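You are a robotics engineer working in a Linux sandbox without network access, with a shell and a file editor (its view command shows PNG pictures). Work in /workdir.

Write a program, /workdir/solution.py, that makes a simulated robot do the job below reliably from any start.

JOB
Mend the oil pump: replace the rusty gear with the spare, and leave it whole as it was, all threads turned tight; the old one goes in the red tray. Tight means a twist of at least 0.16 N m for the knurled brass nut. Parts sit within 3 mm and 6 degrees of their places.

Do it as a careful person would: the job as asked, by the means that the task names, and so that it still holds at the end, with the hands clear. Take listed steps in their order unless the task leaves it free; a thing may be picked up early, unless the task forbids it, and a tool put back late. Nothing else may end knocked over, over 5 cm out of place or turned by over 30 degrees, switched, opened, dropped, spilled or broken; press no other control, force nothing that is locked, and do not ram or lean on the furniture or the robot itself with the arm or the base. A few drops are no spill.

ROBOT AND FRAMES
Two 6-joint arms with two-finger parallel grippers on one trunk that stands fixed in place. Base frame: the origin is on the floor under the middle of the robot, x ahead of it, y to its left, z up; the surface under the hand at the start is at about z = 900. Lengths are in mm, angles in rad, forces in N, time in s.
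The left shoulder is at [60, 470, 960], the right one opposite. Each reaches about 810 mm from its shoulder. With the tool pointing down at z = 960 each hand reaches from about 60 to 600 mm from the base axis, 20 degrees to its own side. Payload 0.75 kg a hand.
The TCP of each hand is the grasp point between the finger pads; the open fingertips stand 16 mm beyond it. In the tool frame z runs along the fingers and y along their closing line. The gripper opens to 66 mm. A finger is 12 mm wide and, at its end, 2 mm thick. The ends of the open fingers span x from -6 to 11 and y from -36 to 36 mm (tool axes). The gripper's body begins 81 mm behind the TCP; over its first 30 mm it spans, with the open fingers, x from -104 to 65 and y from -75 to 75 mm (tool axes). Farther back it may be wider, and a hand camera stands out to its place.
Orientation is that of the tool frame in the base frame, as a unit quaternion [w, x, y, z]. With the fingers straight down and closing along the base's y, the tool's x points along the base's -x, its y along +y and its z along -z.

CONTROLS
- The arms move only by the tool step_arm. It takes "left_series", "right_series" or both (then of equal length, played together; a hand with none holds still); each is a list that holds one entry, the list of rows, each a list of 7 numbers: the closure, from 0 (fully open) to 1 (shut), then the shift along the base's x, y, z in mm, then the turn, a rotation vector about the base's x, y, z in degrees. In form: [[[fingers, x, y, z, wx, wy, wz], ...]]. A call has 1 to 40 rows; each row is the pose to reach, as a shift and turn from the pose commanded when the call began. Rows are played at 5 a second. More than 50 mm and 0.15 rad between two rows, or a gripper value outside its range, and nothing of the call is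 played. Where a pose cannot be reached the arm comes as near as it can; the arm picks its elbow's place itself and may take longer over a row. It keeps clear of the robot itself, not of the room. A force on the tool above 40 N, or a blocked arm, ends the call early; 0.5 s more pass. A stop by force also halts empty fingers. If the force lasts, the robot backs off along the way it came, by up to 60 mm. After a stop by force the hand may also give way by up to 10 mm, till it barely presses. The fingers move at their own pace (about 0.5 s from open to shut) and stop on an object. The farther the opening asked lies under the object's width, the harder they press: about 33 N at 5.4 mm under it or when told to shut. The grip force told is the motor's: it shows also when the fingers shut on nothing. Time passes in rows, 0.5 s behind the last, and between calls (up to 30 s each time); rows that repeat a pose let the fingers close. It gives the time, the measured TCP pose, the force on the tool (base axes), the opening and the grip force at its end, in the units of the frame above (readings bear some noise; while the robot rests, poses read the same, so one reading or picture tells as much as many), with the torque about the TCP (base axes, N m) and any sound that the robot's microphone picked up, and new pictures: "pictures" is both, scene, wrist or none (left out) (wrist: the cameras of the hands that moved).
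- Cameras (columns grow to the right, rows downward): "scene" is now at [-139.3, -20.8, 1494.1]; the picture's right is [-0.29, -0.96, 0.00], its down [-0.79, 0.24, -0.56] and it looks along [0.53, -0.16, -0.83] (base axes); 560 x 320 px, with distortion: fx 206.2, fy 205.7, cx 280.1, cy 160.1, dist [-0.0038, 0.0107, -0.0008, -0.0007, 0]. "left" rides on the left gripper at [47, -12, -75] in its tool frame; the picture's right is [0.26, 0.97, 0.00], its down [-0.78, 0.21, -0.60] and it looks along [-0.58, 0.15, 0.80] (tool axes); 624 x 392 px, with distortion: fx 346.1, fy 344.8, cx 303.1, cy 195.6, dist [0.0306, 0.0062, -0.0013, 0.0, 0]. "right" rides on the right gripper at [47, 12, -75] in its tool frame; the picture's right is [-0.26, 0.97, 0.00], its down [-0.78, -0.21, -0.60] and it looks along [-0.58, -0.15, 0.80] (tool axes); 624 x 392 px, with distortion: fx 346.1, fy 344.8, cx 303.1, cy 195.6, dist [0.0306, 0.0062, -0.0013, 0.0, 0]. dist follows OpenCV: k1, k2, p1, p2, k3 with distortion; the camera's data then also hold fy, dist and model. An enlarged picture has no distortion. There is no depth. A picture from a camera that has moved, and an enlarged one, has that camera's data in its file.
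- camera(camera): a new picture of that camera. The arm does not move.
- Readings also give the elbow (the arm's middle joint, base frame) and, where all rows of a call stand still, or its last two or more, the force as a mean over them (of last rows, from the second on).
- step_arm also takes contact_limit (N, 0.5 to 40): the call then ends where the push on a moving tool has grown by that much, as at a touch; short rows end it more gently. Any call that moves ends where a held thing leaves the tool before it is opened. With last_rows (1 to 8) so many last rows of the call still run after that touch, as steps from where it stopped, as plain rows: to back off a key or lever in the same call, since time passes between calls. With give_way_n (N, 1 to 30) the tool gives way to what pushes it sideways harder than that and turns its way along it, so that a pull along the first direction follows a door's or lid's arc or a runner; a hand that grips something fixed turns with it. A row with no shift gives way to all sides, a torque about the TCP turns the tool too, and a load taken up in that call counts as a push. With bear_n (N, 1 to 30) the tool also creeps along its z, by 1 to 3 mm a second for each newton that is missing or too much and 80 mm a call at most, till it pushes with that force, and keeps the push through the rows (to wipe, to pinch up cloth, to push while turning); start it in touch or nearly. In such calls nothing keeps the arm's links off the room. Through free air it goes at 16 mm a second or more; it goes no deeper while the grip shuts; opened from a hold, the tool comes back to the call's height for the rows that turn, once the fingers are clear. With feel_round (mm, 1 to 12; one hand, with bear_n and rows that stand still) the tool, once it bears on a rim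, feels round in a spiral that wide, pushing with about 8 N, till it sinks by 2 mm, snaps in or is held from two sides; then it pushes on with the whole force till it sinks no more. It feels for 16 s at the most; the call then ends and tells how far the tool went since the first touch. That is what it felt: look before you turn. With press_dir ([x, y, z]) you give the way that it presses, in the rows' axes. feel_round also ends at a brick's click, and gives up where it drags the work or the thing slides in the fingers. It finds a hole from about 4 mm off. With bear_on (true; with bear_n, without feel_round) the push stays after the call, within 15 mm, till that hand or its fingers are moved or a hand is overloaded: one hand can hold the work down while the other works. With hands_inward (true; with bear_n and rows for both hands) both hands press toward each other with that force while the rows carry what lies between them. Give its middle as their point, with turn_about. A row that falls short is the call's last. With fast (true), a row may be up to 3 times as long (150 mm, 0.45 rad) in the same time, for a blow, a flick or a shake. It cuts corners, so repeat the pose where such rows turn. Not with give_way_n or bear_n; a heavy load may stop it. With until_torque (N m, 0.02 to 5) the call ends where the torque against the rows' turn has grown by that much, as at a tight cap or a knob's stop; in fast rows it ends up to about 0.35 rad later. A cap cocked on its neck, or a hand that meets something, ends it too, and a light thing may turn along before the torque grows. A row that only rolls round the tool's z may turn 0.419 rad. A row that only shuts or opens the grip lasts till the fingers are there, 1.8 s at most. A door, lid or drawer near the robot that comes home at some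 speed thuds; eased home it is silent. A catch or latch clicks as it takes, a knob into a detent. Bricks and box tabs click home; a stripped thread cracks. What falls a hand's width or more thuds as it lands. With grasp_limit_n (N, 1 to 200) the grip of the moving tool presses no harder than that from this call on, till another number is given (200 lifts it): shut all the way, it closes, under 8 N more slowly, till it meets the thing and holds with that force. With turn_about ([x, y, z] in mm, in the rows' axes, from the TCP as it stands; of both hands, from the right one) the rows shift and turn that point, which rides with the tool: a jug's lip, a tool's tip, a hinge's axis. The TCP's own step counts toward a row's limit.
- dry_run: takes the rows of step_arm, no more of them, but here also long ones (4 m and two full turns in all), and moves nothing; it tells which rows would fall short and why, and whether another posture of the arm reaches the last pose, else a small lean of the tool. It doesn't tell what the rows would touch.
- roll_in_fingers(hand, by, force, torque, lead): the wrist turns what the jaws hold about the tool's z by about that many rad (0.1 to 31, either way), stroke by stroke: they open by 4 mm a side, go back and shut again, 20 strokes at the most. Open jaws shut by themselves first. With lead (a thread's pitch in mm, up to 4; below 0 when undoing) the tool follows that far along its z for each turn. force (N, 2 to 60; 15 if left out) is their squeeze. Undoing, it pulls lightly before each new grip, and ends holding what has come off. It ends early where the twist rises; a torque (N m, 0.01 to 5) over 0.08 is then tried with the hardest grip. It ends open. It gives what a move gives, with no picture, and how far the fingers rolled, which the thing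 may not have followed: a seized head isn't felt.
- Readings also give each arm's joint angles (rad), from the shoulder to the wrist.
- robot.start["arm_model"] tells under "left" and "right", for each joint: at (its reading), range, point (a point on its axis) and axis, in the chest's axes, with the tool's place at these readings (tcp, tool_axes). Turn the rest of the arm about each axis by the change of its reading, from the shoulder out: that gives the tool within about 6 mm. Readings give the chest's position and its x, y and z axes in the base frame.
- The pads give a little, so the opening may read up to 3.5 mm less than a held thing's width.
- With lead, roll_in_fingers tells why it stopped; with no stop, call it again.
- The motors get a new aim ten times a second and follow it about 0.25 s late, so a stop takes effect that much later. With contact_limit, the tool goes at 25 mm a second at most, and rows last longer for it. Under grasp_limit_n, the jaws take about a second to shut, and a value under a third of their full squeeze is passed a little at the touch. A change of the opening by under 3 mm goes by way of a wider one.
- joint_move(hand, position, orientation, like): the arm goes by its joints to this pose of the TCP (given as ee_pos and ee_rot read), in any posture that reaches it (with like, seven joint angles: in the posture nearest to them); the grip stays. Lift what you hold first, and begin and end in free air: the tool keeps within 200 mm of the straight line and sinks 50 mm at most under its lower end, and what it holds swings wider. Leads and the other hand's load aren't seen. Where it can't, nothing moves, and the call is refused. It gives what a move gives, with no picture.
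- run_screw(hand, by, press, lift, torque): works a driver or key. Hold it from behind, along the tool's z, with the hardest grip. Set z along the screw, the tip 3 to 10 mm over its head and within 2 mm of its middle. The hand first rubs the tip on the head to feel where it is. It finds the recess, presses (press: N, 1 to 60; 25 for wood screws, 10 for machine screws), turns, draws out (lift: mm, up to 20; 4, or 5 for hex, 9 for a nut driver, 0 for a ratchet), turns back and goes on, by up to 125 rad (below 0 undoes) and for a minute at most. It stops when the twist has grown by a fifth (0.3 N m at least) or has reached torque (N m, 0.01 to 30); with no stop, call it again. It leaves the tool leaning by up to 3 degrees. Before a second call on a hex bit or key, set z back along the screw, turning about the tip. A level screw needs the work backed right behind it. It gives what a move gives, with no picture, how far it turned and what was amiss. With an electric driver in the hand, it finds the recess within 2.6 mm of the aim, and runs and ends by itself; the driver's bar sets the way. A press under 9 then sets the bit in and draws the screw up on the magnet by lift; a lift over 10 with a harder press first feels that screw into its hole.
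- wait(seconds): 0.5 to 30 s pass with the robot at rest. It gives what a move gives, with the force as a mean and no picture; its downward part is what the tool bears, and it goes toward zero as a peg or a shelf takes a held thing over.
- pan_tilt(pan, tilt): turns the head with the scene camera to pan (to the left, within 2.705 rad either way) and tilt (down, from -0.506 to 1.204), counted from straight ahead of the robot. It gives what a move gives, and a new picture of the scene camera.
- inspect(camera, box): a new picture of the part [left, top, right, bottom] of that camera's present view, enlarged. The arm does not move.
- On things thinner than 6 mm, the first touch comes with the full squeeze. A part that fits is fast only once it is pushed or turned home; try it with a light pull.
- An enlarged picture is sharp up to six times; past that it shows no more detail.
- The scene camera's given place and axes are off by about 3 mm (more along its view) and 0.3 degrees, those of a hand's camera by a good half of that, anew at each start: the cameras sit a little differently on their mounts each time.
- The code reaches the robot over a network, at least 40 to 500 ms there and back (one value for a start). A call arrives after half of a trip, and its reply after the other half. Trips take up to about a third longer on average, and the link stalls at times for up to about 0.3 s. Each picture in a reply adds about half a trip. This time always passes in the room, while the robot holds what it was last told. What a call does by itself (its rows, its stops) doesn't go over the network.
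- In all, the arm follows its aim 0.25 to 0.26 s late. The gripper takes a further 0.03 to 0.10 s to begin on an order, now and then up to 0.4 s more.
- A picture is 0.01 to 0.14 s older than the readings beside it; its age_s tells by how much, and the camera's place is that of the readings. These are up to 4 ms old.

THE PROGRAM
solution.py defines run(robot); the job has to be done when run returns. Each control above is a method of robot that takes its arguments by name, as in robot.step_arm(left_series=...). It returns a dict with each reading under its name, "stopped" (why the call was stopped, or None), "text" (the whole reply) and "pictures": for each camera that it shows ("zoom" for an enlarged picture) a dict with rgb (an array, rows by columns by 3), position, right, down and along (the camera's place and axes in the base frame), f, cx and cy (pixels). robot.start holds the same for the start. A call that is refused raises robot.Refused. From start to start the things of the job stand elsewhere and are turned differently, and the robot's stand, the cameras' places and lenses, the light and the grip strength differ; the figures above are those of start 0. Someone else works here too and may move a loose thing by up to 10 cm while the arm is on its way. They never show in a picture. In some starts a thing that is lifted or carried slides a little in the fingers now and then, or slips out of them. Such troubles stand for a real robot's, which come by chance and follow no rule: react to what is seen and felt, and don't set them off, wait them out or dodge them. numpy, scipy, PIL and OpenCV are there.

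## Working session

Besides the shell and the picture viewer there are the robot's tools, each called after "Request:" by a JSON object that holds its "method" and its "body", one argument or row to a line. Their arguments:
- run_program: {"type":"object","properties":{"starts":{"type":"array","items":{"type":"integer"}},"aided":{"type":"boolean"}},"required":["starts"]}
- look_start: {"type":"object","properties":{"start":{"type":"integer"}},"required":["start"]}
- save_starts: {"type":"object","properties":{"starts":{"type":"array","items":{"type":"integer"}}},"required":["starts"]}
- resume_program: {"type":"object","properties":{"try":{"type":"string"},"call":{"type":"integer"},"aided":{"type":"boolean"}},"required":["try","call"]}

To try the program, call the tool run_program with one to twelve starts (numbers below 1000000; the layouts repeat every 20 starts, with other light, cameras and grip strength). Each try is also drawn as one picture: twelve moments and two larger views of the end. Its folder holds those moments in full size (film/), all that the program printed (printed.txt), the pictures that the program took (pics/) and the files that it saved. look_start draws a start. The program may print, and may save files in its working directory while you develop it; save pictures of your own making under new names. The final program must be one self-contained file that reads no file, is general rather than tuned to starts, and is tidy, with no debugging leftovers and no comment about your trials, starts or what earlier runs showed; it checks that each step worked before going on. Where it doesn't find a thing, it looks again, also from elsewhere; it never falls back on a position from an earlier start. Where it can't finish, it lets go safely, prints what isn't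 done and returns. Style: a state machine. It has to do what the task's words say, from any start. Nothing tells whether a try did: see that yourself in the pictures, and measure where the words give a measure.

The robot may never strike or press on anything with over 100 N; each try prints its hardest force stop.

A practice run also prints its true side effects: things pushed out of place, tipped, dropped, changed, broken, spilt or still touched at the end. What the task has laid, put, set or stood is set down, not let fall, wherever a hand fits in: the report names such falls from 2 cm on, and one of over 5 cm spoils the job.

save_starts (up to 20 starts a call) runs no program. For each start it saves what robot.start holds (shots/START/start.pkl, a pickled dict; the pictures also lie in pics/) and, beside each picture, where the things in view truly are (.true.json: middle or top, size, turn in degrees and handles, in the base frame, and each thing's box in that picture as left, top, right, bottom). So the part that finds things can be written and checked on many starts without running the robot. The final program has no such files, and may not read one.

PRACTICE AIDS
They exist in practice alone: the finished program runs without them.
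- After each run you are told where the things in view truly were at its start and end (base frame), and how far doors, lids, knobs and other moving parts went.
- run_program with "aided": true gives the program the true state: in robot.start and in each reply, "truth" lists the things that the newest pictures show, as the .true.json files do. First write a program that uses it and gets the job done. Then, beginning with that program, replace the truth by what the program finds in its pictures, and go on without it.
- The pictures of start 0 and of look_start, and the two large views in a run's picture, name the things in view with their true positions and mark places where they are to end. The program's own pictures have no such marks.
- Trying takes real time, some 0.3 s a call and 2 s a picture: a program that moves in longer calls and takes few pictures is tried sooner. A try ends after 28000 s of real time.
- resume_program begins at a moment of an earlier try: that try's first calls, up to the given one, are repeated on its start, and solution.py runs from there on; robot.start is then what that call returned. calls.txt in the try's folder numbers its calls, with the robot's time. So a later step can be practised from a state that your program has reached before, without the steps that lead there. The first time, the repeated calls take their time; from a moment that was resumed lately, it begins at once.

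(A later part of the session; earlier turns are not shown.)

```bash
cd /workdir && cat src/h_job.py; cat logw.py; cat lg.sh; cat res.py; cat ex/full.py; cat build.py
```

```text
# ---------------------------------------------------------------- the job

class State(Enum):
    SURVEY = auto()
    FIND = auto()
    UNDO_NUT = auto()
    LIFT_COVER = auto()
    SCRAP_GEAR = auto()
    FIT_GEAR = auto()
    FIT_COVER = auto()
    FIT_NUT = auto()
    TIGHTEN = auto()
    INSPECT = auto()
    FINISH = auto()


TRIES = 2                # setbacks in one step before that step is given up
EASY = 65                # a grasp of more effort is avoided by setting the thing down between
RESTS = (0,), (7, -7), (90, -90, 100, -100)      # tilts to set a thing down at: upright, nearly so, or else on its side


def anywhere(thing):
    """The goals of a thing that is only to be lifted."""
    return lambda grip: thing.kind.alike(thing.T)


class Job:
    """The state machine. Each state is chosen from what is known of the things, so after a setback
    the work goes on from wherever they turn out to be."""

    def __init__(self, robot):
        self.robot, self.bench = robot, Bench(robot)
        self.hands = [Hand(robot, side, self.bench) for side in ("right", "left")]
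        self.setbacks = Counter()
        self.surveyed = self.inspected = False
        self.phase = None               # of the driving gear's teeth

    def run(self):
        while True:
            state, thing = self.next_step()
            log_state(self, state, thing)  #dev
            if state is State.FINISH:
                return self.finish()
            try:
                for hand in self.hands:
                    if hand.load not in (None, thing) and state is not State.FIND:
                        self.park(hand)
                getattr(self, state.name.lower())(thing)
            except (Setback, self.robot.Refused) as setback:
                print(f"{state.name}: {setback}")
                self.setbacks[state, thing] += 1
                self.recover()

    def open_steps(self):
        """The steps that are still to do, in their order, each with whether the later ones must wait for it."""
        b = self.bench
        if not self.surveyed:
            yield State.SURVEY, None, True
        if b.spare.place is not Place.PUMP:
            for thing in (*b.nuts, b.cover):
                if thing.place is not Place.LOOSE or b.over_pump(thing.middle):
                    yield (State.LIFT_COVER, thing, True) if thing is b.cover else (State.UNDO_NUT, thing, thing.place is Place.PUMP)
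        if b.rusty.place is not Place.TRAY:
            yield State.SCRAP_GEAR, b.rusty, b.rusty.place is Place.PUMP
        if b.spare.place is not Place.PUMP:
            yield State.FIT_GEAR, b.spare, True
        if b.cover.place is not Place.PUMP:
            yield State.FIT_COVER, b.cover, True
        yield from ((State.FIT_NUT, nut, False) for nut in b.nuts if nut.place is not Place.PUMP)
        yield from ((State.TIGHTEN, nut, False) for nut in b.nuts if nut.place is Place.PUMP and not nut.tight)
        if not self.inspected:
            yield State.INSPECT, None, False

    def next_step(self):
        for state, thing, binding in self.open_steps():
            needed = [thing, self.bench.tray] if state is State.SCRAP_GEAR else [thing] if thing else []
            lost = [t for t in needed if t.place is Place.UNKNOWN]
            step = (State.FIND, lost[0]) if lost else (state, thing)
            if self.setbacks[step] < (2 if lost else TRIES) and self.setbacks[state, thing] < TRIES:
                return step
            if binding:
                break
        return State.FINISH, None

    # ------------------------------------------------------------ the states

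    def survey(self, _):
        """Clears the head's view and finds the things of the job and those in its way."""
        b = self.bench
        self.find(b.pump)
        b.chart()
        for thing in (b.leaflet, b.tray, b.block, b.spare):
            b.scan(thing)
        self.worker(b.pump.T)
        self.surveyed = True

    def find(self, thing):
        """Looks for a thing with the head, turned this way and that, and then with the hands' cameras from above."""
        b = self.bench
        if thing.seat is not None and thing.T is not None and b.over_pump(thing.middle):
            hand = self.worker(b.pump.T)
            hand.overlook(b.seat(thing, 15)[:3, 3], 75)
            try:
                return hand.gauge(thing)
            except Setback:
                pass
        for hand in self.hands:
            hand.retire()
        for pan, tilt in ((0, 0.85), (0.5, 0.9), (-0.5, 0.9)):
            b.face(pan, tilt)
            if b.scan(thing):
                return
        middle = thing.middle if thing.T is not None else np.array([420.0, 0, BENCH])
        for offset in ((0, 0), (0, 130), (0, -130), (110, 0), (-110, 0), (0, 260), (0, -260)):
            point = np.array([*(middle[:2] + offset), BENCH])
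            hand = self.nearest(point)
            if flat(point - hand.chain.shoulder) < 700 and not hand.load:
                self.ready(hand).overlook(point, 150)
                view = hand.look()
                if b.search(view, thing, lambda _: view, (5, 3)):
                    return
        raise Setback(f"the {thing.name} is nowhere to be seen")

    def undo_nut(self, nut):
        if nut.place is Place.PUMP:
            hand, sweep = self.nut_hand(nut)
            hand.unscrew(nut, *sweep)
        self.put_aside(nut)

    def lift_cover(self, cover):
        self.put_aside(cover)

    def scrap_gear(self, gear):
        tray = self.bench.tray

        def goals(grip):
            spots = apply(tray.T, [(x, y, 4) for x in (0, -22, 22) for y in (0, -10, 10)])
            return [T for spot in spots for T in gear.kind.alike(pose(spot))]

        hand = self.fetch(gear, goals)
        hand.overlook(tray.T[:3, 3], 130)
        hand.watch()
        hand.sight(tray, 25)
        hand.put(goals)
        if gear.place is not Place.TRAY:
            raise Setback("the rusty gear is not in the tray")

    def fit_gear(self, gear):
        b = self.bench
        if not self.holder(gear) or self.phase is None:
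            self.phase = self.worker(b.seat(gear)).driver_phase() or self.phase or 0.0

        def goals(grip):
            return gear.kind.alike(spun(b.seat(gear), TOOTH / 2 - self.phase)) if tilt_in(grip) < 42 * DEG else []

        hand = self.fetch(gear, goals)
        hand.insert(hand.goal_for(goals), FACE - GEAR_SEAT - TEETH_FOOT, 2.5 * DEG)

    def fit_cover(self, cover):
        seat = self.bench.seat(cover)
        self.fetch(cover, lambda grip: [seat]).insert(seat, SHAFT_TOP - FACE, 0.4 * DEG)

    def fit_nut(self, nut):
        hand, (grip, low, high) = self.nut_hand(nut)
        middle = hand.on_stud(nut, (low + high) / 2, THREAD)

        def goals(other):
            off = angle_between(other.held[:3, 2], grip.held[:3, 2])
            return [middle] if off < (12 if self.holder(nut) else 1) * DEG else []

        self.fetch(nut, goals, [hand])
        hand.screw(nut, grip, low, high, low, hand.start_nut(low, high))

    def tighten(self, nut):
        """With all nuts down, tries each once more, crosswise."""
        hand, sweep = self.nut_hand(nut)
        hand.screw(nut, *sweep, *hand.straddle(nut, *sweep))
        nut.tight = True

    def inspect(self, _):
        """A last look at the pump and into the tray."""
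        b = self.bench
        hand = self.worker(b.pump.T)
        hand.turn_to_pump()
        hand.overlook(apply(b.pump.T, Z * FACE), 85)
        hand.gauge(b.cover)
        if b.rusty.place is Place.TRAY:
            hand = self.ready(self.nearest(b.rusty.middle))
            hand.overlook(b.rusty.middle, 100)
            hand.sight(b.tray, 25)
            hand.sight(b.rusty, 20)
        self.inspected = b.rusty.place is Place.TRAY or self.setbacks[State.INSPECT, None] > 0
        if not self.inspected:
            raise Setback("the rusty gear is not in the tray")

    def finish(self):
        """Sets down what is still held, clears the hands and tells what is not done."""
        for hand in self.hands:
            for _ in range(3):
                try:
                    if hand.load:
                        self.park(hand)
                    hand.retire()
                    break
                except (Setback, self.robot.Refused):
                    self.recover()
        left = [f"{state.name} {thing.name if thing else ''}".strip() for state, thing, _ in self.open_steps()] if self.surveyed else ["all"]
        print("Not done: " + ", ".join(left) if left else "The pump is mended and the rusty gear is in the red tray.")

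    def recover(self):
        """After a setback: lets go of what is not a load, and lifts the hands that are down."""
        for hand in self.hands:
            try:
                if hand.load:
                    hand.fingers(0)
                    hand.feel()
            except (Setback, self.robot.Refused) as setback:
                print(setback)
            try:
                if not hand.load and hand.opening < hand.width + 1:
                    hand.fingers(hand.width + SPREAD)
                rise = BENCH + 125 - hand.target[2, 3]
                if rise > 0:
                    hand.follow(hand.line(shifted(hand.target, Z * min(rise, 50)), 6))
            except (Setback, self.robot.Refused) as setback:
                print(setback)

    # ------------------------------------------------------------ who does what

    def holder(self, thing):
        return next((hand for hand in self.hands if hand.load is thing), None)

    def nearest(self, point):
        return min(self.hands, key=lambda hand: flat(point - hand.chain.shoulder))

    def ready(self, hand):
        """Takes the other hand out of the way."""
        for other in self.hands:
            if other is not hand:
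                other.retire()
        return hand

    def acquaint(self, hand):
        """Lets a hand that has no bearings at the pump take them from a full view of it."""
        if hand.pump_drift is None and not hand.load:
            pump = self.bench.pump
            hand.overlook(apply(pump.T, Z * FACE), 85)
            if not hand.anchor(hand.look()):
                self.find(pump)
                hand.overlook(apply(pump.T, Z * FACE), 85)
                hand.view_pump()
        return hand

    def worker(self, T):
        return self.acquaint(self.ready(self.nearest(T[:3, 3])))

    def nut_hand(self, nut):
        seat = self.bench.seat(nut)[:3, 3]
        for hand in sorted(self.hands, key=lambda hand: flat(seat - hand.chain.shoulder) - 60 * (hand.pump_drift is not None)):
            if hand.sweep(nut):
                sweep = self.acquaint(self.ready(hand)).sweep(nut)
                if sweep:
                    log(f"  {hand.side} sweep lean {sweep[0].lean} range {sweep[2] - sweep[1]:.2f}")  #dev
                    return hand, sweep
        raise Setback(f"no hand can turn the {nut.name}")

    def ablest(self, hands, thing, goals, most=math.inf):
        efforts = {hand: plan.effort for hand in hands if (plan := hand.plan(thing, thing.T, goals)) and plan.effort < most}
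        return min(efforts, key=efforts.get, default=None)

    def fetch(self, thing, goals, hands=None):
        """Gets a thing into one of the hands, held so that it can go to one of its goals. Returns that hand."""
        hands = hands or self.hands
        for _ in range(6):
            holder = self.holder(thing)
            if holder in hands and holder.goal_for(goals) is not None:
                return self.ready(holder)
            hand = None if holder else self.ablest(hands, thing, goals, EASY)
            if hand or not self.relay(thing, goals, hands):
                self.take(hand or self.ablest(hands, thing, goals), thing, goals)
        raise Setback(f"the {thing.name} cannot be brought into a fit grip")

    def take(self, hand, thing, goals):
        if not hand or hand.load:
            raise Setback(f"no hand can take the {thing.name} as it needs to be")
        self.ready(hand)
        if self.bench.over_pump(thing.middle):
            self.acquaint(hand)
        hand.pick(thing, goals)

    def relay(self, thing, goals, hands):
        """Sets a thing down where one of the hands can take it up better: upright if that can be, else on its side.
        Tells whether it has found such a place."""
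        b, kind = self.bench, thing.kind
        holder = self.holder(thing)
        giver = holder or self.ablest(self.hands, thing, anywhere(thing))
        takers = (hand for grip in sorted(kind.grips, key=tilt_in) for hand in hands if hand.choose(thing, grip, goals(grip)) is not None)
        taker = next(takers, None)
        if not giver or not taker:
            return False

        def wish(points):
            farther = np.max([np.linalg.norm(points - hand.chain.shoulder, axis=1) for hand in (giver, taker)], 0)
            return 2 * farther.clip(430) + 0.1 * np.linalg.norm(points - thing.middle, axis=1)

        for tilts in RESTS[:1 if kind is COVER else None]:
            for spot in itertools.islice(b.spots(thing, wish), 25):
                def rests(grip):
                    return b.rests(thing, spot, grip.held, tilts)

                given = holder.goal_for(rests) is not None if holder else giver.plan(thing, thing.T, rests)
                if given and (kind is COVER or self.eases(taker, thing, spot, goals)):
                    log(f"  relay {thing.name} {giver.side} -> {taker.side} at {spot} tilts {tilts}")  #dev
                    if not holder:
                        self.take(giver, thing, rests)
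                    self.ready(giver).put(rests)
                    return True
        return False

    def eases(self, hand, thing, spot, goals):
        """Whether a hand would take a thing from a spot clearly more easily than it can now."""
        then = hand.plan(thing, thing.kind.resting(spot), goals)
        now = then and not self.holder(thing) and hand.plan(thing, thing.T, goals)
        return bool(then) and (not now or then.effort < now.effort - 15)

    def put_aside(self, thing):
        if not self.holder(thing):
            self.take(self.ablest(self.hands, thing, anywhere(thing)), thing, anywhere(thing))
        self.park(self.holder(thing))

    def park(self, hand):
        """Sets a hand's load down on a free spot of the bench between the pump and that arm."""
        b, thing = self.bench, hand.load

        def wish(points):
            out = np.linalg.norm(points - hand.chain.shoulder, axis=1)
            return np.linalg.norm(points - b.pump.T[:3, 3], axis=1) + 2 * np.abs(out - out.clip(280, 440))

        for tilts in RESTS[:1 if thing.kind is COVER else None]:
            for spot in itertools.islice(b.spots(thing, wish), 200):
                def rests(grip):
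                    return b.rests(thing, spot, grip.held, tilts)

                if hand.choose(thing, hand.grip, rests(hand.grip)) is not None:
                    log(f"  park {thing.name} at {spot} tilts {tilts}")  #dev
                    return self.ready(hand).put(rests)
        raise Setback(f"there is no room to set the {thing.name} down")


def run(robot):
    Job(robot).run()
import pickle as _pk, io as _io, zlib as _zl, base64 as _b64, time as _tm
UNITS=np.r_[1,1,1,[1/DEG]*3]
_LOG=open('log.txt','w'); _R=[None]; _print=print
def log(*a):
    _print(f'{_R[0].n:4d} {_R[0].t:6.1f}',*a,file=_LOG,flush=True)
def print(*a):
    log('!!',*a); _print(f'[{_R[0].n}]',*a)
class _P(_pk.Pickler):
    def persistent_id(s,o):
        if o is _R[0]: return 'robot'
        if isinstance(o,View): return 'none'
        if isinstance(o,(type,Kind)):
            for k,v in globals().items():
                if v is o and o.__module__==Kind.__module__: return k
class _U(_pk.Unpickler):
    def persistent_load(s,k): return _R[0] if k=='robot' else None if k=='none' else globals()[k]
def checkpoint(job):
    g=job.bench.ground; job.bench.ground=None
    b=_io.BytesIO(); _P(b).dump(job); job.bench.ground=g
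    r=None if g is None else (g.roughness()*255).astype(np.uint8), None if g is None else g.shown
    open(f'ck_{_R[0].n}.b64','wb').write(_b64.b64encode(_zl.compress(_pk.dumps((b.getvalue(),r,_R[0].n)))))
def restore(txt):
    b,(rough,shown),n=_pk.loads(_zl.decompress(_b64.b64decode(txt))); job=_U(_io.BytesIO(b)).load(); _R[0].n=n
    if rough is not None:
        g=Map.__new__(Map); x,y=np.meshgrid(np.arange(120,800,Map.CELL),np.arange(-800,700,Map.CELL),indexing='ij')
        g.points=np.dstack([x,y,np.full(x.shape,BENCH)]); g.shown=shown; g.roughness=lambda: rough.astype(np.float32)/255; job.bench.ground=g
    return job
def log_state(job,state,thing):
    log('==',state.name,thing.name if thing else '',f'cpu {_tm.process_time():.0f}'); checkpoint(job); _R[0].save()
class Logged:
    def __init__(s,r):
        s._r=r; s.start=r.start; s.Refused=r.Refused; s.log=[('start',{},s._strip(r.start))]; s.n=0; s.t=r.start.get('t',0); _R[0]=s; s.top=0
    def _strip(s,d):
        o=dict(d)
        if 'pictures' in o: o['pictures']={k:{a:b for a,b in p.items() if a!='rgb'} for k,p in o['pictures'].items()}
        return o
    def __getattr__(s,n):
        f=getattr(s._r,n)
        def g(**k):
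            r=f(**k); s.n+=1; s.t=r.get('t',s.t); s.log.append((n,k,s._strip(r)))
            if n=='camera' and 'truth' in r:
                log('        T',*[f"{t['name'].split()[-1 if 'nut' in t['name'] or 'cover' in t['name'] else 0]}:{t['centre'][0]:.0f},{t['centre'][1]:.0f},{t['centre'][2]:.0f},y{t['yaw']:.0f},t{t['tilt']}" for t in r['truth'] if 'centre' in t and t['name'] in ('knurled brass nut','spare','rusty gear','pump cover','splined driving gear')])
            if 'text' in r and 'head pan' in r['text']:
                tail=[l for l in r['text'].split('head pan')[1].split('\n')[1:] if l.strip() and 'picture' not in l and 'truth' not in l]
                if tail: log('        >>',*[l[:160] for l in tail])
            return r
        return g
    def save(s): _pk.dump(s.log,open('log.pkl','wb'))
def show(view,part,T,others,name):
    s=2; im=cv2.resize((255*(view.rgb[:,:,::-1]/255.)**.8).astype(np.uint8),None,fx=s,fy=s,interpolation=cv2.INTER_CUBIC)
    e=Edges(view,part,T,others)
    if len(e.points):
        uv,n=e.image(T); n,t,w,sh=e.seek(T,2)
        for p,q,ww,ss,w0 in zip(uv,t,w,sh,e.weight):
            cv2.circle(im,tuple(((p+.5)*s*16-8).astype(int)),20,(255,0,255) if ss==0 else (0,255,0) if ww>.3*w0 and np.linalg.norm(p-q)<1 else (0,0,255),-1,cv2.LINE_AA,4)
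    cv2.putText(im,f'{_R[0].n} {name}',(5,30),0,1,(0,255,255),2); cv2.imwrite(f'v_{_R[0].n:04d}_{name}.jpg',im,[1,85])
#!/bin/bash
# lg.sh run from to [exclude regex]
awk -v a=$2 -v b=$3 '$1>=a && $1<=b' /workdir/runs/$1/log.txt | grep -Ev "${4:-  T |travel}" | sed -E 's/ +/ /g; s/\[ /[/g; s/ \]/]/g; s/ bias.*//; s/([0-9]\.[0-9])[0-9]/\1/g' | cut -c1-${W:-150}
import sys,subprocess
# res.py run call [extra code file]: solution.py that goes on from a checkpoint
run,call=sys.argv[1:3]; body=open(sys.argv[3]).read() if len(sys.argv)>3 else 'def go(job): job.run()\n'
open('/workdir/ex/cur.py','w').write(body+'\nCK="'+open(f'/workdir/runs/{run}/ck_{call}.b64').read()+'"\ndef main(robot):\n    go(restore(CK))\n')
subprocess.run(['python','/workdir/build.py','/workdir/ex/cur.py'])
def main(robot):
    Job(robot).run()
import sys,glob
# build.py [experiment file]: without one, the final program
parts=[open(f).read() for f in sorted(glob.glob('/workdir/src/[a-z]_*.py'))]
src=''.join(parts)
if len(sys.argv)==1: src=''.join(l for l in src.splitlines(True) if '#dev' not in l)
if len(sys.argv)>1:
    src+='\n'+open('/workdir/logw.py').read()+'\nnp.set_printoptions(precision=2,suppress=True,linewidth=200)\n'+open(sys.argv[1]).read()+'''
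def run(robot):
    robot=Logged(robot)
    try: main(robot)
    finally: robot.save()
'''
open('/workdir/solution.py','w').write(src); compile(src,'s','exec')
```

```bash
cd /workdir && ls runs; W=170 ./lg.sh 014_start2 660 850 "travel"
```

```text
002_start1
003_start1
004_start0
004_start3
005_start12
005_start3
006_start3
006_start7
007_start12
007_start3
008_start1
008_start18
008_start3
009_start3
009_start7
010_start3
010_start7
011_start0
011_start1
011_start11
011_start12
011_start13
011_start14
011_start19
011_start2
011_start4
011_start5
011_start8
011_start9
012_start1
012_start12
012_start19
013_start2
014_start2
 660 1433.7 settle [-0.8 -0.5 -0.0] [-0.0 0.1 -0.1]
 661 1435.5 pinched twist -0.0
 662 1439.4 screw rise 4.1 twist 0.0 [0.0 0.0 -0.2] [2.8 2.9 -0.5] [-0.0 0.3 0.0] 20.0
 664 1445.2 regrip [-0.3 0.4 -2.4] rise 4.1
 665 1447.0 pinched twist -0.0
 666 1451.0 screw rise 2.9 twist 0.0 [0.3 0.8 -2.9] [4.2 3.9 2.] [-0.1 0.3 0.0] 19.9
 668 1456.8 regrip [0.0 0.7 -5.9] rise 3.0
 669 1459.8 settle [-0.2 -0.1 -1.9] [-0.0 0.1 -0.0]
 670 1461.3 pinched twist 0.0
 671 1465.3 screw rise 1.8 twist 0.0 [0.1 0.4 -2.0] [-5.7 -6.8 -1.8] [0.1 -0.1 0.0] 19.9
 673 1471.2 regrip [0.0 0.6 -4.9] rise 1.8
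 674 1474.2 settle [-0.0 0.1 -1.1] [0.0 0.0 -0.1]
 675 1475.8 pinched twist 0.0
 676 1479.1 screw rise 1.0 twist 0.0 [1.0 1.0 -2.1] [6.8 7.9 9.2] [-0.2 0.1 0.0] 20.0
 677 1480.5 screw rise 0.9 twist 0.0 [0.9 0.8 -2.2] [0. 1.1 1.8] [-0.0 0.2 0.0] 20.0
 678 1481.8 screw rise 0.8 twist 0.0 [0.6 0.7 -2.1] [-1.3 -1.6 0.8] [-0.1 0.0 0.0] 19.8
 679 1483.2 screw rise 0.7 twist 0.0 [0.3 0.8 -2.3] [-4.5 -5.5 0.3] [0.0 -0.1 0.0] 19.8
 680 1484.4 screw rise 0.7 twist 0.0 [0.1 0.8 -2.4] [2.2 2.9 1.6] [0. 0.3 0.0] 19.8
 682 1489.8 regrip [-0.5 0.0 -4.4] rise 0.7
 683 1492.7 settle [-0.6 -0.4 -3.0] [-0.1 0.1 -0.0]
 684 1495.7 settle [-0.7 -0.4 -0.4] [-0.0 0.0 -0.0]
 685 1497.3 pinched twist 0.0
 686 1498.8 screw rise 0.6 twist 0.0 [-1.7 1.3 -0.5] [1.4 1. 0.4] [0.2 -0.2 0.0] 20.1
 687 1500.2 screw rise 0.5 twist 0.0 [-1.6 2.2 -0.2] [7.8 7.3 8.1] [-0.0 0.0 0.0] 20.1
 688 1501.6 screw rise 0.4 twist 0.1 [-1.2 2.7 -0.3] [3.2 2.7 6.1] [0.0 -0.1 0.1] 20.1
 689 1502.9 screw rise 0.3 twist 0.1 [-1.0 4.9 -0.0] [-4. -5.2 0.7] [0.1 -0.2 0.1] 20.2
 690 1504.4 screw rise 0.2 twist 0.4 [0.5 8.0 -0.0] [-2.5 -5. 10.7] [-0.1 0.0 0.4] 18.9
 694 1510.3 T splined:420,-101,952,y-86,t0 spare:422,-137,941,y-101,t0 cover:421,-118,957,y-87,t0 nut:382,-69,962,y158,t0 nut:378,-279,909,y97,t0 nut:318,-146,909,y-166,t
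 694 1510.3 anchor 227 0.6 [0.6 2.8 -0.4 -1.5 0.5 -0.6] abs [4.4 -0.6 -1.4 -1.5 -1.4 -1.0]
 694 1510.3 gauge nut 1 58 0.9 [0.2 -0.2 -2.2 -0.0 0.0 0.8]
 694 1510.3 == FIT_NUT nut 2 cpu 142
 694 1510.3 right sweep lean 0 range 3.4
 697 1518.7 T splined:420,-101,952,y-86,t0 spare:422,-137,941,y-101,t0 cover:421,-118,957,y-87,t0 nut:382,-69,962,y158,t0 nut:378,-279,909,y97,t0 nut:318,-146,909,y-166,t
 697 1518.7 sight nut 2 58 0.8 [0.3 1.6 0.2 0.1 0.0 2.3]
 697 1518.7 right picks nut 2 lean 0 roll -0.0 effort 6
 700 1522.7 T splined:420,-101,952,y-86,t0 spare:422,-137,941,y-101,t0 cover:421,-118,957,y-87,t0 nut:382,-69,962,y158,t0 nut:378,-279,909,y97,t0 nut:318,-146,909,y-166,t
 700 1522.7 sight nut 2 67 0.8 [0.1 -0.4 -0.7 0.1 0.0 -3.4]
 701 1526.7 settle [-1.6 -1.4 -2.7] [-0.4 0.4 -0.0]
 702 1529.7 settle [-0.2 -0.9 0.2] [-0.1 0.2 0.2]
 704 1531.1 T splined:420,-101,952,y-86,t0 spare:422,-137,941,y-101,t0 cover:421,-118,957,y-87,t0 nut:382,-69,962,y158,t0 nut:378,-279,909,y97,t0 nut:318,-146,909,y-166,t
 704 1531.1 watch nut 2 38 0.9 [-0.2 0.1 1.3 0.3 0.2 0.0]
 707 1539.2 T splined:420,-101,952,y-86,t0 spare:422,-137,941,y-101,t0 cover:421,-118,957,y-87,t0 nut:382,-69,962,y158,t0 nut:378,-279,909,y97,t0 nut:318,-146,909,y-166,t
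 707 1539.2 watch nut 2 29 0.7 [-1.2 -0.3 -1.0 1.5 -4.8 1.4]
 707 1539.2 anchor 126 0.4 [-1.8 -2.2 -4.0 0.0 -0.4 0.7] abs [2.6 -2.9 -5.4 -1.4 -1.8 -0.3]
 707 1539.2 line_up [2.4 1.1 -5.9 -4.1 -2.7 0.7]
 708 1543.6 settle [-1.3 -0.8 1.4] [-0.0 -0.1 0.1]
 709 1546.6 settle [0.0 -0.6 4.7] [0.1 -0.2 0.]
 710 1549.6 settle [-0.0 -0.4 1.5] [-0.1 -0.1 -0.0]
 711 1549.6 T splined:420,-101,952,y-86,t0 spare:422,-137,941,y-101,t0 cover:421,-118,957,y-87,t0 nut:382,-69,962,y158,t0 nut:378,-279,909,y97,t0 nut:318,-146,909,y-166,t
 711 1549.6 watch nut 2 29 0.7 [-0.5 -0.0 2.1 -0.3 1.4 -0.0]
 711 1549.6 anchor 129 0.5 [0.8 0.7 2.9 0.2 -0.4 -0.3] abs [3.5 -2.1 -2.5 -1.2 -2.3 -0.7]
 711 1549.6 line_up [-0.7 -1.5 0.8 0.6 1.4 0.2]
 712 1553.9 settle [-0.0 0.5 -1.3] [0.0 0.1 -0.3]
 713 1553.9 T splined:420,-101,952,y-86,t0 spare:422,-137,941,y-101,t0 cover:421,-118,957,y-87,t0 nut:382,-69,962,y158,t0 nut:378,-279,909,y97,t0 nut:318,-146,909,y-166,t
 713 1553.9 watch nut 2 28 0.7 [-0.2 -0.1 0.2 -0.2 0.0 0.7]
 713 1553.9 anchor 126 0.5 [0.1 -0.2 -0.2 0.1 0.0 -0.0] abs [3.6 -2.3 -2.7 -1.1 -2.3 -0.7]
 713 1553.9 line_up [-0.0 0.4 -0.8 0.1 0.0 0.5]
 714 1556.3 lower [0.0 0.6 -1.2] [10.7 8.1 3.2] 11.9
 715 1557.4 lower [0.2 0.2 -1.0] [12.3 9.2 2.4] 9.9
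 716 1558.7 lower [0.4 0.1 -1.1] [13.8 11.1 3.3] 8.2
 717 1560.0 lower [0.4 -0.0 -0.8] [13.8 12.3 3.3] 6.2
 718 1561.1 lower [0.6 -0.2 -1.7] [14.3 11.3 3.1] 5.3
 719 1562.4 lower [0.9 -0.5 -2.6] [12.8 9.7 3.6] 4.4
 720 1563.6 lower [0.9 -0.1 -3.2] [11.5 10.2 3.8] 3.2
 720 1563.6 nut rests at -2.8
 721 1565.9 first [-0.1 0.3 2.0] [15.7 11.5 3.5] [-0.2 0.2 0.0] 20.6
 722 1567.3 pull 3.8 [-11.3 -7.6 -20.6]
 722 1567.3 !! FIT_NUT: the nut 2 has not taken the thread
 724 1570.7 >> stopped in row 6 (right hand): the held thing left the tool; the commanded pose is now the measured one
 724 1570.7 !! the right arm stopped: stopped in row 6 (right hand): the held thing left the tool; the commanded pose is now the measured one
 725 1572.1 == FIT_NUT nut 2 cpu 146
 725 1572.1 right sweep lean 0 range 3.4
 727 1580.2 !! FIT_NUT: the nut 2 slipped out of the fingers
 730 1585.0 == FIT_NUT nut 3 cpu 148
 730 1585.0 right sweep lean 0 range 5.7
 733 1592.8 T splined:420,-101,952,y-86,t0 spare:422,-137,941,y-101,t0 cover:421,-118,957,y-87,t0 nut:382,-69,962,y158,t0 nut:378,-279,909,y97,t0 nut:318,-146,909,y-166,t
 733 1592.8 sight nut 3 57 0.8 [-0.2 1.3 -0.9 0.0 -0.0 -0.1]
 733 1592.8 right picks nut 3 lean 0 roll -0.0 effort 0
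 736 1596.7 T splined:420,-101,952,y-86,t0 spare:422,-137,941,y-101,t0 cover:421,-118,957,y-87,t0 nut:382,-69,962,y158,t0 nut:378,-279,909,y97,t0 nut:318,-146,909,y-166,t
 736 1596.7 sight nut 3 66 0.8 [0.1 0.0 -0.6 0.1 0. 0.9]
 737 1600.8 settle [-1.0 -0.9 -3.1] [-0.1 0.3 -0.1]
 738 1603.8 settle [0.0 0.0 -0.7] [-0.1 0.1 -0.0]
 740 1605.2 T splined:420,-101,952,y-86,t0 spare:422,-137,941,y-101,t0 cover:421,-118,957,y-87,t0 nut:382,-69,962,y158,t0 nut:378,-279,909,y97,t0 nut:318,-146,910,y-167,t
 740 1605.2 watch nut 3 31 0.8 [-0.0 0.4 0.9 0.3 -0.1 -0.4]
 743 1610.5 T splined:420,-101,952,y-86,t0 spare:422,-137,941,y-101,t0 cover:421,-118,957,y-87,t0 nut:382,-69,962,y158,t0 nut:378,-279,909,y97,t0 nut:390,-174,988,y-155,t
 743 1610.5 watch nut 3 26 0.7 [-1.5 -0.2 2.1 0.0 -1.3 0.9]
 743 1610.5 anchor 159 0.7 [-0.1 -0.2 -1.2 -0.1 -0.1 0.6] abs [3.4 -2.6 -4.0 -1.3 -2.4 -0.1]
 743 1610.5 line_up [-1.2 0.5 -6.1 -1.0 0.9 0.4]
 744 1614.4 settle [-0.3 -0.6 -0.6] [0. 0.0 -0.0]
 745 1617.4 settle [0.1 -0.1 0.1] [0. 0.0 -0.0]
 746 1617.4 T splined:420,-101,952,y-86,t0 spare:422,-137,941,y-101,t0 cover:421,-118,957,y-87,t0 nut:382,-69,962,y158,t0 nut:378,-279,909,y97,t0 nut:389,-173,981,y-155,t
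 746 1617.4 watch nut 3 27 0.7 [0.0 -0.1 0.2 -0.0 0.5 -0.0]
 746 1617.4 anchor 150 0.7 [0.2 -0.0 0.3 -0.1 0.0 0.0] abs [3.7 -2.7 -3.7 -1.4 -2.4 -0.1]
 746 1617.4 line_up [-0.2 0.1 0.0 0.6 -0.3 -0.0]
 747 1619.4 lower [0.0 -0.1 0.4] [8. 6.5 1.7] 10.8
 748 1620.6 lower [0.4 0.0 2.2] [10.1 9.8 1.9] 7.1
 749 1621.8 lower [0.7 0.3 1.5] [10.3 8.9 1.6] 5.9
 750 1623.0 lower [0.3 -0.0 0.5] [9.3 8. 2.2] 5.0
 751 1624.3 lower [0.3 -0.3 0.7] [9.6 9.3 1.5] 3.0
 752 1625.5 lower [0.3 -0.3 -1.1] [7.6 7.2 2.3] 3.0
 753 1626.6 lower [0.2 -0.3 -1.7] [8.5 6.9 2.9] 1.7
 753 1626.6 nut rests at -4.3
 754 1629.6 first [1.1 0.5 4.4] [4.5 3.5 1.6] [-0.0 0.2 0.0] 20.0
 755 1631.0 pull 1.6 [-3.6 -2.9 -19.2]
 758 1638.6 regrip [0.8 -0.1 -0.5] rise 7.4
 759 1640.4 pinched twist -0.0
 760 1644.4 screw rise 6.2 twist 0.0 [0.3 -0.1 0.0] [3.8 2.6 8.6] [-0.1 0.1 0.0] 20.2
 762 1650.6 regrip [-0.3 -0.4 -2.0] rise 6.2
 763 1652.1 pinched twist 0.0
 764 1656.2 screw rise 5.1 twist 0.0 [0.1 -0.9 -1.1] [2.1 2.3 4.4] [0.0 -0.0 0.0] 20.2
 766 1662.1 regrip [0.7 -0.3 -1.7] rise 5.1
 767 1663.6 pinched twist -0.0
 768 1667.6 screw rise 3.9 twist 0.0 [0.4 0.0 -1.4] [0.2 0.5 7.9] [0.0 0.0 0.0] 20.0
 770 1673.9 regrip [0.9 0.4 -1.9] rise 4.0
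 771 1675.8 pinched twist -0.0
 772 1679.8 screw rise 2.8 twist 0.0 [0.5 0.0 -1.1] [2.5 2. 8.3] [-0.0 0.0 0.0] 20.3
 774 1686.1 regrip [0.7 0.3 -1.6] rise 2.8
 775 1687.7 pinched twist -0.0
 776 1691.8 screw rise 1.7 twist 0.0 [0.5 0.1 -1.0] [-1.5 -1. 4.7] [0.1 -0.1 -0.0] 20.0
 778 1697.5 regrip [0.7 0.3 -1.7] rise 1.7
 779 1699.1 pinched twist -0.0
 780 1702.1 screw rise 1.0 twist 0.0 [0.8 -0.0 -1.4] [-3.5 -3.4 6.7] [0.1 -0.1 -0.0] 19.9
 781 1703.5 screw rise 0.9 twist 0.0 [0.7 -0.0 -1.3] [0.8 0.6 7.8] [-0.0 0.2 0.0] 19.9
 782 1704.9 screw rise 0.8 twist 0.0 [0.6 -0.0 -1.3] [1.6 1.7 9.7] [0.0 -0.0 0.0] 19.9
 783 1706.3 screw rise 0.7 twist 0.0 [0.5 -0.0 -1.2] [3.5 2.3 11.6] [-0.1 0.1 0.0] 20.2
 784 1707.7 screw rise 0.6 twist 0.0 [0.6 -0.0 -1.3] [-2.8 -3.5 4.] [0.1 -0.1 0.0] 20.2
 785 1708.9 screw rise 0.5 twist 0.0 [0.4 0.1 -1.3] [0.5 1. 6.1] [0.0 0.0 0.0] 20.2
 787 1714.5 regrip [-0.2 0.2 -1.6] rise 0.6
 788 1716.1 pinched twist 0.0
 789 1717.5 screw rise 0.4 twist 0.0 [-0.1 0.0 -1.5] [1.8 2.6 11.] [-0.0 0.0 0.0] 20.0
 790 1718.9 screw rise 0.3 twist 0.2 [-0.3 0.3 -1.] [5.4 3.2 11.8] [-0.1 0.2 0.2] 20.1
 791 1720.3 screw rise 0.3 twist 0.1 [-2.2 4.2 -0.9] [2.3 -0.8 10.2] [0.1 -0.1 0.1] 19.5
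 792 1721.7 screw rise 0.2 twist 0.0 [-1.3 8.3 -0.7] [-3.6 -7.7 12.2] [0.1 0.0 0.0] 17.7
 793 1723.6 screw rise 0.1 twist 0.1 [3.0 11.5 -1.0] [-10.3 -12.7 14.8] [-0.1 0.1 0.1] 12.2
 794 1725.4 screw rise 0.0 twist 0.1 [8.5 11.3 -1.3] [-18.4 -18. 15.2] [-0.1 0.1 0.1] 4.9
 795 1727.1 >> stopped in row 2 (right hand): the held thing left the tool; the commanded pose is now the measured one
 795 1727.1 !! FIT_NUT: the right arm stopped: stopped in row 2 (right hand): the held thing left the tool; the commanded pose is now the measured one
 798 1732.5 == FIT_NUT nut 4 cpu 151
 798 1732.5 right sweep lean 12 range 1.9
 802 1739.6 T splined:420,-101,952,y-86,t0 spare:422,-137,941,y-101,t0 cover:421,-118,957,y-87,t0 nut:382,-69,962,y158,t0 nut:378,-279,909,y97,t0 nut:388,-173,962,y-175,t
 802 1739.6 sight nut 4 62 0.9 [-0.2 -1.9 -2.1 -0.1 -0.0 -3.9]
 802 1739.6 right picks nut 4 lean 12 roll -0.0 effort 29
 805 1743.5 T splined:420,-101,952,y-86,t0 spare:422,-137,941,y-101,t0 cover:421,-118,957,y-87,t0 nut:382,-69,962,y158,t0 nut:378,-279,909,y97,t0 nut:388,-173,962,y-175,t
 805 1743.5 sight nut 4 76 0.9 [-0.3 -0.0 -0.7 -0.0 -0.3 -1.9]
 806 1747.5 settle [-1.2 -0.1 -2.8] [-0.2 0.4 -0.0]
 807 1750.5 settle [-0.5 -0.3 -1.6] [-0.0 0.0 0.2]
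 808 1753.5 settle [0.0 -0.2 0.0] [-0.1 0.1 -0.2]
 810 1754.8 T splined:420,-101,952,y-86,t0 spare:422,-137,941,y-101,t0 cover:421,-118,957,y-87,t0 nut:382,-69,962,y158,t0 nut:378,-278,910,y97,t1 nut:388,-173,962,y-175,t
 810 1754.8 watch nut 4 34 0.7 [0.4 0.2 0.2 -0.0 -0.7 0.6]
 813 1763.3 T splined:420,-101,952,y-86,t0 spare:422,-137,941,y-101,t0 cover:421,-118,957,y-87,t0 nut:382,-69,962,y158,t0 nut:455,-62,988,y172,t1 nut:388,-173,962,y-175,t
 813 1763.3 watch nut 4 36 0.8 [-0.8 -0.0 0.9 -0.0 -1.2 0.1]
 813 1763.3 anchor 183 0.6 [-0.2 -1.0 -1.9 1.8 1.2 -1.3] abs [3.4 -3.7 -5.6 0.2 -1.1 -1.4]
 813 1763.3 line_up [-1.1 -0.3 -9.4 -3.1 -1.1 1.3]
 814 1767.2 settle [-0.8 -0.2 7.] [0.4 -0.2 0.0]
 815 1770.3 settle [0.5 0.0 4.3] [0.4 -0.5 -0.2]
 816 1773.3 settle [-0.3 -0.1 0.2] [0.0 0.0 0.2]
 817 1773.3 T splined:420,-101,952,y-86,t0 spare:422,-137,941,y-101,t0 cover:421,-118,957,y-87,t0 nut:382,-69,962,y158,t0 nut:454,-61,980,y173,t3 nut:388,-173,962,y-175,t
 817 1773.3 watch nut 4 30 0.7 [0.0 -0.0 0.1 -0.1 0.5 0.0]
 817 1773.3 anchor 128 0.6 [0.3 1.4 2.7 -2.0 0.1 -0.5] abs [3.8 -2.2 -2.8 -1.7 -0.9 -1.9]
 817 1773.3 line_up [-0.6 -0.8 -2.4 2.6 -0.1 0.8]
 818 1777.3 settle [0.1 0.5 -0.7] [0.0 0.0 0.0]
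 819 1777.3 T splined:420,-101,952,y-86,t0 spare:422,-137,941,y-101,t0 cover:421,-118,957,y-87,t0 nut:382,-69,962,y158,t0 nut:453,-63,981,y174,t0 nut:388,-173,962,y-175,t
 819 1777.3 watch nut 4 29 0.7 [-0.1 -0.1 0.2 0.0 -0.0 -0.3]
 819 1777.3 anchor 135 0.7 [-0.1 -0.0 2.0 -0.9 -0.0 -0.0] abs [3.6 -2.3 -0.8 -2.6 -1.0 -2.]
 819 1777.3 line_up [0.1 0.7 -2.6 0.8 0.2 -0.2]
 820 1781.2 settle [0.4 0.3 -2.0] [0.0 0.0 -0.0]
 821 1784.2 settle [-0.8 0.5 -1.0] [-0.0 0.0 0.2]
 822 1787.2 settle [0.0 -0.1 2.4] [0.0 0.0 -0.0]
 823 1790.3 settle [0.1 -0.1 -0.9] [0.0 0.0 -0.0]
 824 1791.5 lower [0.1 0.3 -3.0] [10.1 9.2 0.6] 14.2
 825 1792.7 lower [-0.4 -0.4 -3.2] [17.6 15. 5.] 12.5
 826 1793.8 nut rests at 5.3
 827 1796.9 wriggle 0 [1.5 -0.1 9.4] [-14.6 -13.3 -5.5]
 828 1799.9 wriggle 1 [2.1 -0.0 9.4] [-14.6 -12.4 -5.4]
 829 1802.9 wriggle 2 [2.9 -0.5 9.6] [-12.1 -10.8 -4.9]
 830 1805.9 wriggle 3 [4.2 -0.9 8.9] [-14.4 -12.6 -6.5]
 831 1808.9 first [0.5 -0.1 -4.4] [-11.2 -13.3 -6.7] [0.1 -0.0 0.0] 20.1
 832 1810.3 pull 7.1 [-12.1 -14.6 -5.5]
 832 1810.3 !! FIT_NUT: the nut 4 has not taken the thread
 835 1815.1 == FIT_NUT nut 4 cpu 155
 835 1815.1 right sweep lean 12 range 2.2
 837 1822.3 T splined:420,-101,952,y-86,t0 spare:422,-137,941,y-101,t0 cover:421,-118,957,y-87,t0 nut:382,-69,962,y158,t0 nut:454,-63,980,y-175,t0 nut:388,-173,962,y-175,
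 837 1822.3 watch nut 4 30 0.7 [0.1 0.1 -0.4 0.0 0.4 -0.2]
 837 1822.3 anchor 117 0.6 [-0.4 -0.1 -1.6 0.7 -0.6 0.4] abs [3.1 -2.4 -2.4 -1.8 -1.7 -1.6]
 837 1822.3 line_up [-0.9 0.5 -3.0 0.0 0.8 -0.6]
 838 1826.3 settle [-0.9 0.1 3.3] [0.2 -0.1 -0.0]
 839 1829.5 settle [-0.3 0.1 -2.1] [0.0 0.1 0.0]
 840 1832.5 settle [-0.5 -0.0 1.3] [0.0 0.0 0.1]
 841 1832.5 T splined:420,-101,952,y-86,t0 spare:422,-137,941,y-101,t0 cover:421,-118,957,y-87,t0 nut:382,-69,962,y158,t0 nut:454,-63,976,y-176,t1 nut:388,-173,962,y-175,
 841 1832.5 watch nut 4 30 0.6 [-0.1 -0.1 0.1 0.1 -0.1 -0.4]
 841 1832.5 anchor 116 0.6 [0.5 -0.9 -0.2 1.9 0.8 -0.6] abs [3.6 -3.4 -2.6 0.0 -0.8 -2.2]
 841 1832.5 line_up [-0.7 -0.0 1.6 -2.1 -0.5 0.3]
 842 1836.7 settle [0.1 -0.1 -1.6] [-0.0 0.0 -0.2]
 843 1836.7 T splined:420,-101,952,y-86,t0 spare:422,-137,941,y-101,t0 cover:421,-118,957,y-87,t0 nut:382,-69,962,y158,t0 nut:453,-62,979,y-176,t2 nut:388,-173,962,y-175,
 843 1836.7 watch nut 4 30 0.7 [-0.0 0.0 -0.0 -0.0 -0.1 -0.1]
 843 1836.7 anchor 99 0.5 [0.4 -0.3 -0.4 0.6 0.3 -0.5] abs [4.1 -3.7 -3.1 0.7 -0.5 -2.7]
 843 1836.7 line_up [-0.1 -0.0 -1.1 -0.8 -0.2 0.1]
 844 1839.2 lower [-0.1 -0.2 2.5] [17.9 16.9 3.8] 8.2
 845 1840.4 lower [-0.2 0.4 1.2] [18. 15.3 5.1] 7.7
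 846 1841.7 lower [-0.0 0.6 -2.2] [0.9 1.1 -1.2] 9.4
 847 1842.8 lower [-0.6 0.3 -2.2] [16.6 14.3 7.] 7.6
 848 1844.0 nut rests at 1.4
 849 1847.1 wriggle 0 [0.5 -2.0 -1.3] [-17.6 -18.3 -5.7]
 850 1850.6 first [-0.1 2.2 3.7] [-12.8 -17.5 -8.1] [0.4 0.0 0.0] 20.2
```

```bash
cd /workdir && W=170 ./lg.sh 014_start2 850 1010 "  T |travel|watch|anchor|settle"; ls runs/014_start2 | grep -v '^v_\|^ck_'
```

```text
 850 1850.6 first [-0.1 2.2 3.7] [-12.8 -17.5 -8.1] [0.4 0.0 0.0] 20.2
 851 1852.0 pull 0.2 [-15.2 -19.2 -14.3]
 854 1858.2 regrip [0.2 0.3 -2.3] rise 7.5
 855 1859.9 pinched twist -0.0
 856 1863.3 screw rise 7.0 twist -0.0 [-2.5 3.1 2.9] [-11.7 -16.4 -0.9] [0.3 -0.1 0.0] 20.7
 858 1868.5 regrip [-0.0 0.2 -1.3] rise 7.1
 859 1870.0 pinched twist -0.0
 860 1873.4 screw rise 6.6 twist -0.0 [-1.7 2.7 1.4] [-12.7 -16.5 0.8] [0.4 -0.0 0.0] 20.6
 862 1879.1 regrip [0.5 -0.2 -1.8] rise 6.6
 863 1880.8 pinched twist 0.0
 864 1884.2 screw rise 6.1 twist 0.0 [-2.6 3.3 4.9] [-12.4 -16. -4.2] [0.2 -0.0 0.0] 20.2
 866 1889.6 regrip [0.5 0.4 -2.1] rise 6.2
 867 1891.2 pinched twist -0.0
 868 1894.5 screw rise 5.7 twist -0.0 [-2.4 3.1 0.8] [-12.6 -15.9 -1.3] [0.4 -0.1 0.0] 20.8
 870 1900.1 regrip [0.5 0.3 -1.9] rise 5.7
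 871 1901.8 pinched twist -0.0
 872 1905.3 screw rise 5.2 twist -0.0 [-1.3 2.7 2.0] [-14.9 -19.1 -2.9] [0.5 -0.1 0.1] 20.4
 874 1911.0 regrip [0.6 0.1 -1.6] rise 5.3
 875 1912.7 pinched twist 0.0
 876 1916.2 screw rise 4.8 twist -0.0 [-2.4 3.0 0.4] [-12.2 -16.4 -1.1] [0.3 -0.1 0.0] 20.4
 878 1921.8 regrip [0.8 -0.4 -1.5] rise 4.8
 879 1923.6 pinched twist -0.0
 880 1927.0 screw rise 4.3 twist -0.0 [-2.9 3.1 0.8] [-11.6 -15.2 -1.5] [0.3 -0.0 0.0] 21.0
 882 1932.2 regrip [0.3 -0.6 -1.5] rise 4.4
 883 1934.0 pinched twist -0.0
 884 1937.4 screw rise 3.9 twist -0.0 [-3.0 3.3 1.3] [-12. -16.6 -1.3] [0.4 -0.0 0.0] 20.3
 886 1943.3 regrip [1.1 -0.4 -2.5] rise 3.9
 889 1950.9 pinched twist 0.0
 890 1954.4 screw rise 3.4 twist 0.0 [-1.7 2.9 0.1] [-12.8 -15.9 -5.3] [0.3 -0.1 0.0] 20.5
 892 1960.0 regrip [0.4 0.1 -6.3] rise 3.5
 894 1964.6 pinched twist -0.0
 895 1968.1 screw rise 3.0 twist -0.0 [-2.1 2.8 1.1] [-12.1 -16.8 -5.] [0.4 -0.1 0.0] 20.8
 897 1973.3 regrip [0.1 0.5 -6.5] rise 3.0
 900 1980.9 pinched twist 0.0
 901 1984.3 screw rise 2.5 twist 0.0 [-2.1 3.0 1.4] [-5.5 -9.5 -0.5] [0.3 0.0 0.0] 20.2
 903 1989.5 regrip [0.4 0.1 -4.4] rise 2.6
 905 1994.2 pinched twist 0.0
 906 1997.7 screw rise 2.1 twist 0.0 [-2.0 2.9 5.7] [-13.4 -17.7 -7.8] [0.3 -0.1 0.0] 20.9
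 908 2002.5 regrip [1.0 -0.0 -4.7] rise 2.1
 910 2007.1 pinched twist 0.0
 911 2010.5 screw rise 1.6 twist -0.0 [-0.6 2.5 2.2] [-13.2 -17.2 -4.5] [0.4 -0.0 0.0] 20.4
 913 2016.2 regrip [0.9 0.7 -4.5] rise 1.6
 915 2020.8 pinched twist 0.0
 916 2024.2 screw rise 1.2 twist 0.0 [-1.8 2.9 0.0] [-12.8 -15.1 -2.] [0.3 -0.1 0.1] 20.9
 918 2029.8 regrip [0.5 0.5 -4.9] rise 1.2
 922 2040.5 pinched twist 0.0
 923 2042.5 screw rise 1.0 twist -0.0 [-1.1 0.6 -0.0] [16.2 15.9 3.5] [0.0 0.4 0.0] 20.8
 924 2044.0 screw rise 0.9 twist -0.0 [-1.1 1.4 0.4] [-6.8 -7.7 -1.8] [0.4 0.0 0.0] 21.1
 925 2045.7 screw rise 0.8 twist -0.0 [-1.3 2.1 1.2] [-10.7 -13.4 -2.6] [0.4 -0.1 0.0] 20.6
 926 2047.1 screw rise 0.7 twist -0.0 [-1.5 2.7 1.1] [-13.3 -15.8 -3.3] [0.3 -0.0 0.0] 20.6
 928 2051.9 regrip [0.5 -0.2 -4.7] rise 0.7
 930 2056.7 pinched twist 0.0
 931 2058.3 screw rise 0.6 twist -0.0 [-0.4 -1.1 -0.3] [18.1 15.9 5.] [-0.0 0.4 0.0] 20.2
 932 2059.9 screw rise 0.5 twist -0.0 [-1.5 -0.3 0.1] [15.8 14.2 2.2] [0.2 0.3 0.0] 20.2
 933 2061.5 screw rise 0.4 twist 0.0 [-2.1 0.7 0.3] [-6.4 -7.6 -1.5] [0.4 0.0 0.1] 20.2
 934 2063.1 screw rise 0.3 twist 0.2 [-0.5 2.0 1.0] [-9.1 -12.5 -0.6] [0.3 -0.0 0.2] 20.9
 935 2064.7 screw rise 0.2 twist 0.2 [-1.6 2.5 0.5] [-13.1 -17.4 -2.6] [0.4 -0.0 0.3] 20.2
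 939 2069.7 gauge nut 4 61 0.8 [-0.5 0.1 0.5 -0.0 -0.2 0.9]
 939 2069.7 == TIGHTEN nut 1 cpu 162
 939 2069.7 right sweep lean 0 range 5.7
 942 2075.2 gauge nut 1 63 0.9 [0.2 -0.2 -2.2 0. 0.1 0.7]
 948 2089.3 regrip [0.0 0.0 0.8] rise 0.0
 949 2091.1 pinched twist -0.0
 950 2092.5 screw rise -0.0 twist 0.2 [-0.3 -0.7 1.8] [6.1 7.3 2.5] [0. -0.0 0.2] 20.2
 954 2099.2 gauge nut 1 56 0.8 [0.1 -0.4 -2.1 -0.0 -0.0 -0.9]
 954 2099.2 == TIGHTEN nut 3 cpu 164
 954 2099.2 right sweep lean 0 range 5.7
 957 2106.9 gauge nut 3 59 0.9 [0.8 -0.8 -4.0 0.8 0.4 0.1]
 957 2106.9 !! TIGHTEN: the nut 3 is not on its stud
 960 2112.0 == FIT_NUT nut 3 cpu 165
 960 2112.0 right sweep lean 0 range 5.7
 960 2112.0 relay nut 3 right -> right at [410. -260. 900.] tilts (90, -90, 100, -100)
 963 2148.7 sight nut 3 57 0.8 [0.1 -2.3 -0.3 0.0 -0.0 -3.6]
 966 2158.5 sight nut 3 50 0.8 [0.2 4.5 2.5 -0.1 0.0 -0.5]
 966 2158.5 right picks nut 3 lean 48 roll 0.3 effort 101
 969 2163.1 gauge nut 3 58 0.7 [0.4 -0.3 -1.1 -0.0 0.2 -1.9]
 976 2180.3 >> stopped in row 5 (right hand): the held thing left the tool; the commanded pose is now the measured one
 976 2180.3 !! FIT_NUT: the right arm stopped: stopped in row 5 (right hand): the held thing left the tool; the commanded pose is now the measured one
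 977 2181.4 !! the nut 3 slipped out of the fingers
 980 2186.8 == TIGHTEN nut 4 cpu 372
 980 2186.8 right sweep lean 12 range 1.9
 984 2195.9 gauge nut 4 61 0.8 [-0.4 -0.4 0.0 0.1 -0.2 -1.8]
 990 2209.7 regrip [0.2 0.6 -4.2] rise 0.0
 992 2214.3 pinched twist -0.0
 993 2215.8 screw rise -0.0 twist 0.1 [-0.5 -0.1 -0.5] [15.6 14.1 4.4] [-0.1 0.2 0.1] 20.8
 994 2217.4 screw rise -0.1 twist 0.2 [-0.4 -0.6 0.3] [12.9 12.8 2.4] [-0.0 0.2 0.2] 20.4
 998 2222.8 gauge nut 4 61 0.9 [-0.2 -0.4 0.0 0.2 -0.2 -0.8]
 998 2222.8 == INSPECT cpu 376
1000 2226.9 gauge cover 164 0.8 [0.4 0.2 -1.2 -0.5 -0.0 -0.6]
1000 2226.9 !! INSPECT: the rusty gear is not in the tray
1002 2230.8 == INSPECT cpu 376
1004 2232.4 gauge cover 171 0.7 [0.4 0.1 -0.9 -0.1 0.3 -0.3]
1004 2232.4 == FINISH cpu 377
1005 2237.5 !! Not done: SCRAP_GEAR rusty gear, FIT_NUT nut 2, FIT_NUT nut 3
calls.txt
film
film.png
log.pkl
log.txt
pics
printed.txt
solution.py
```

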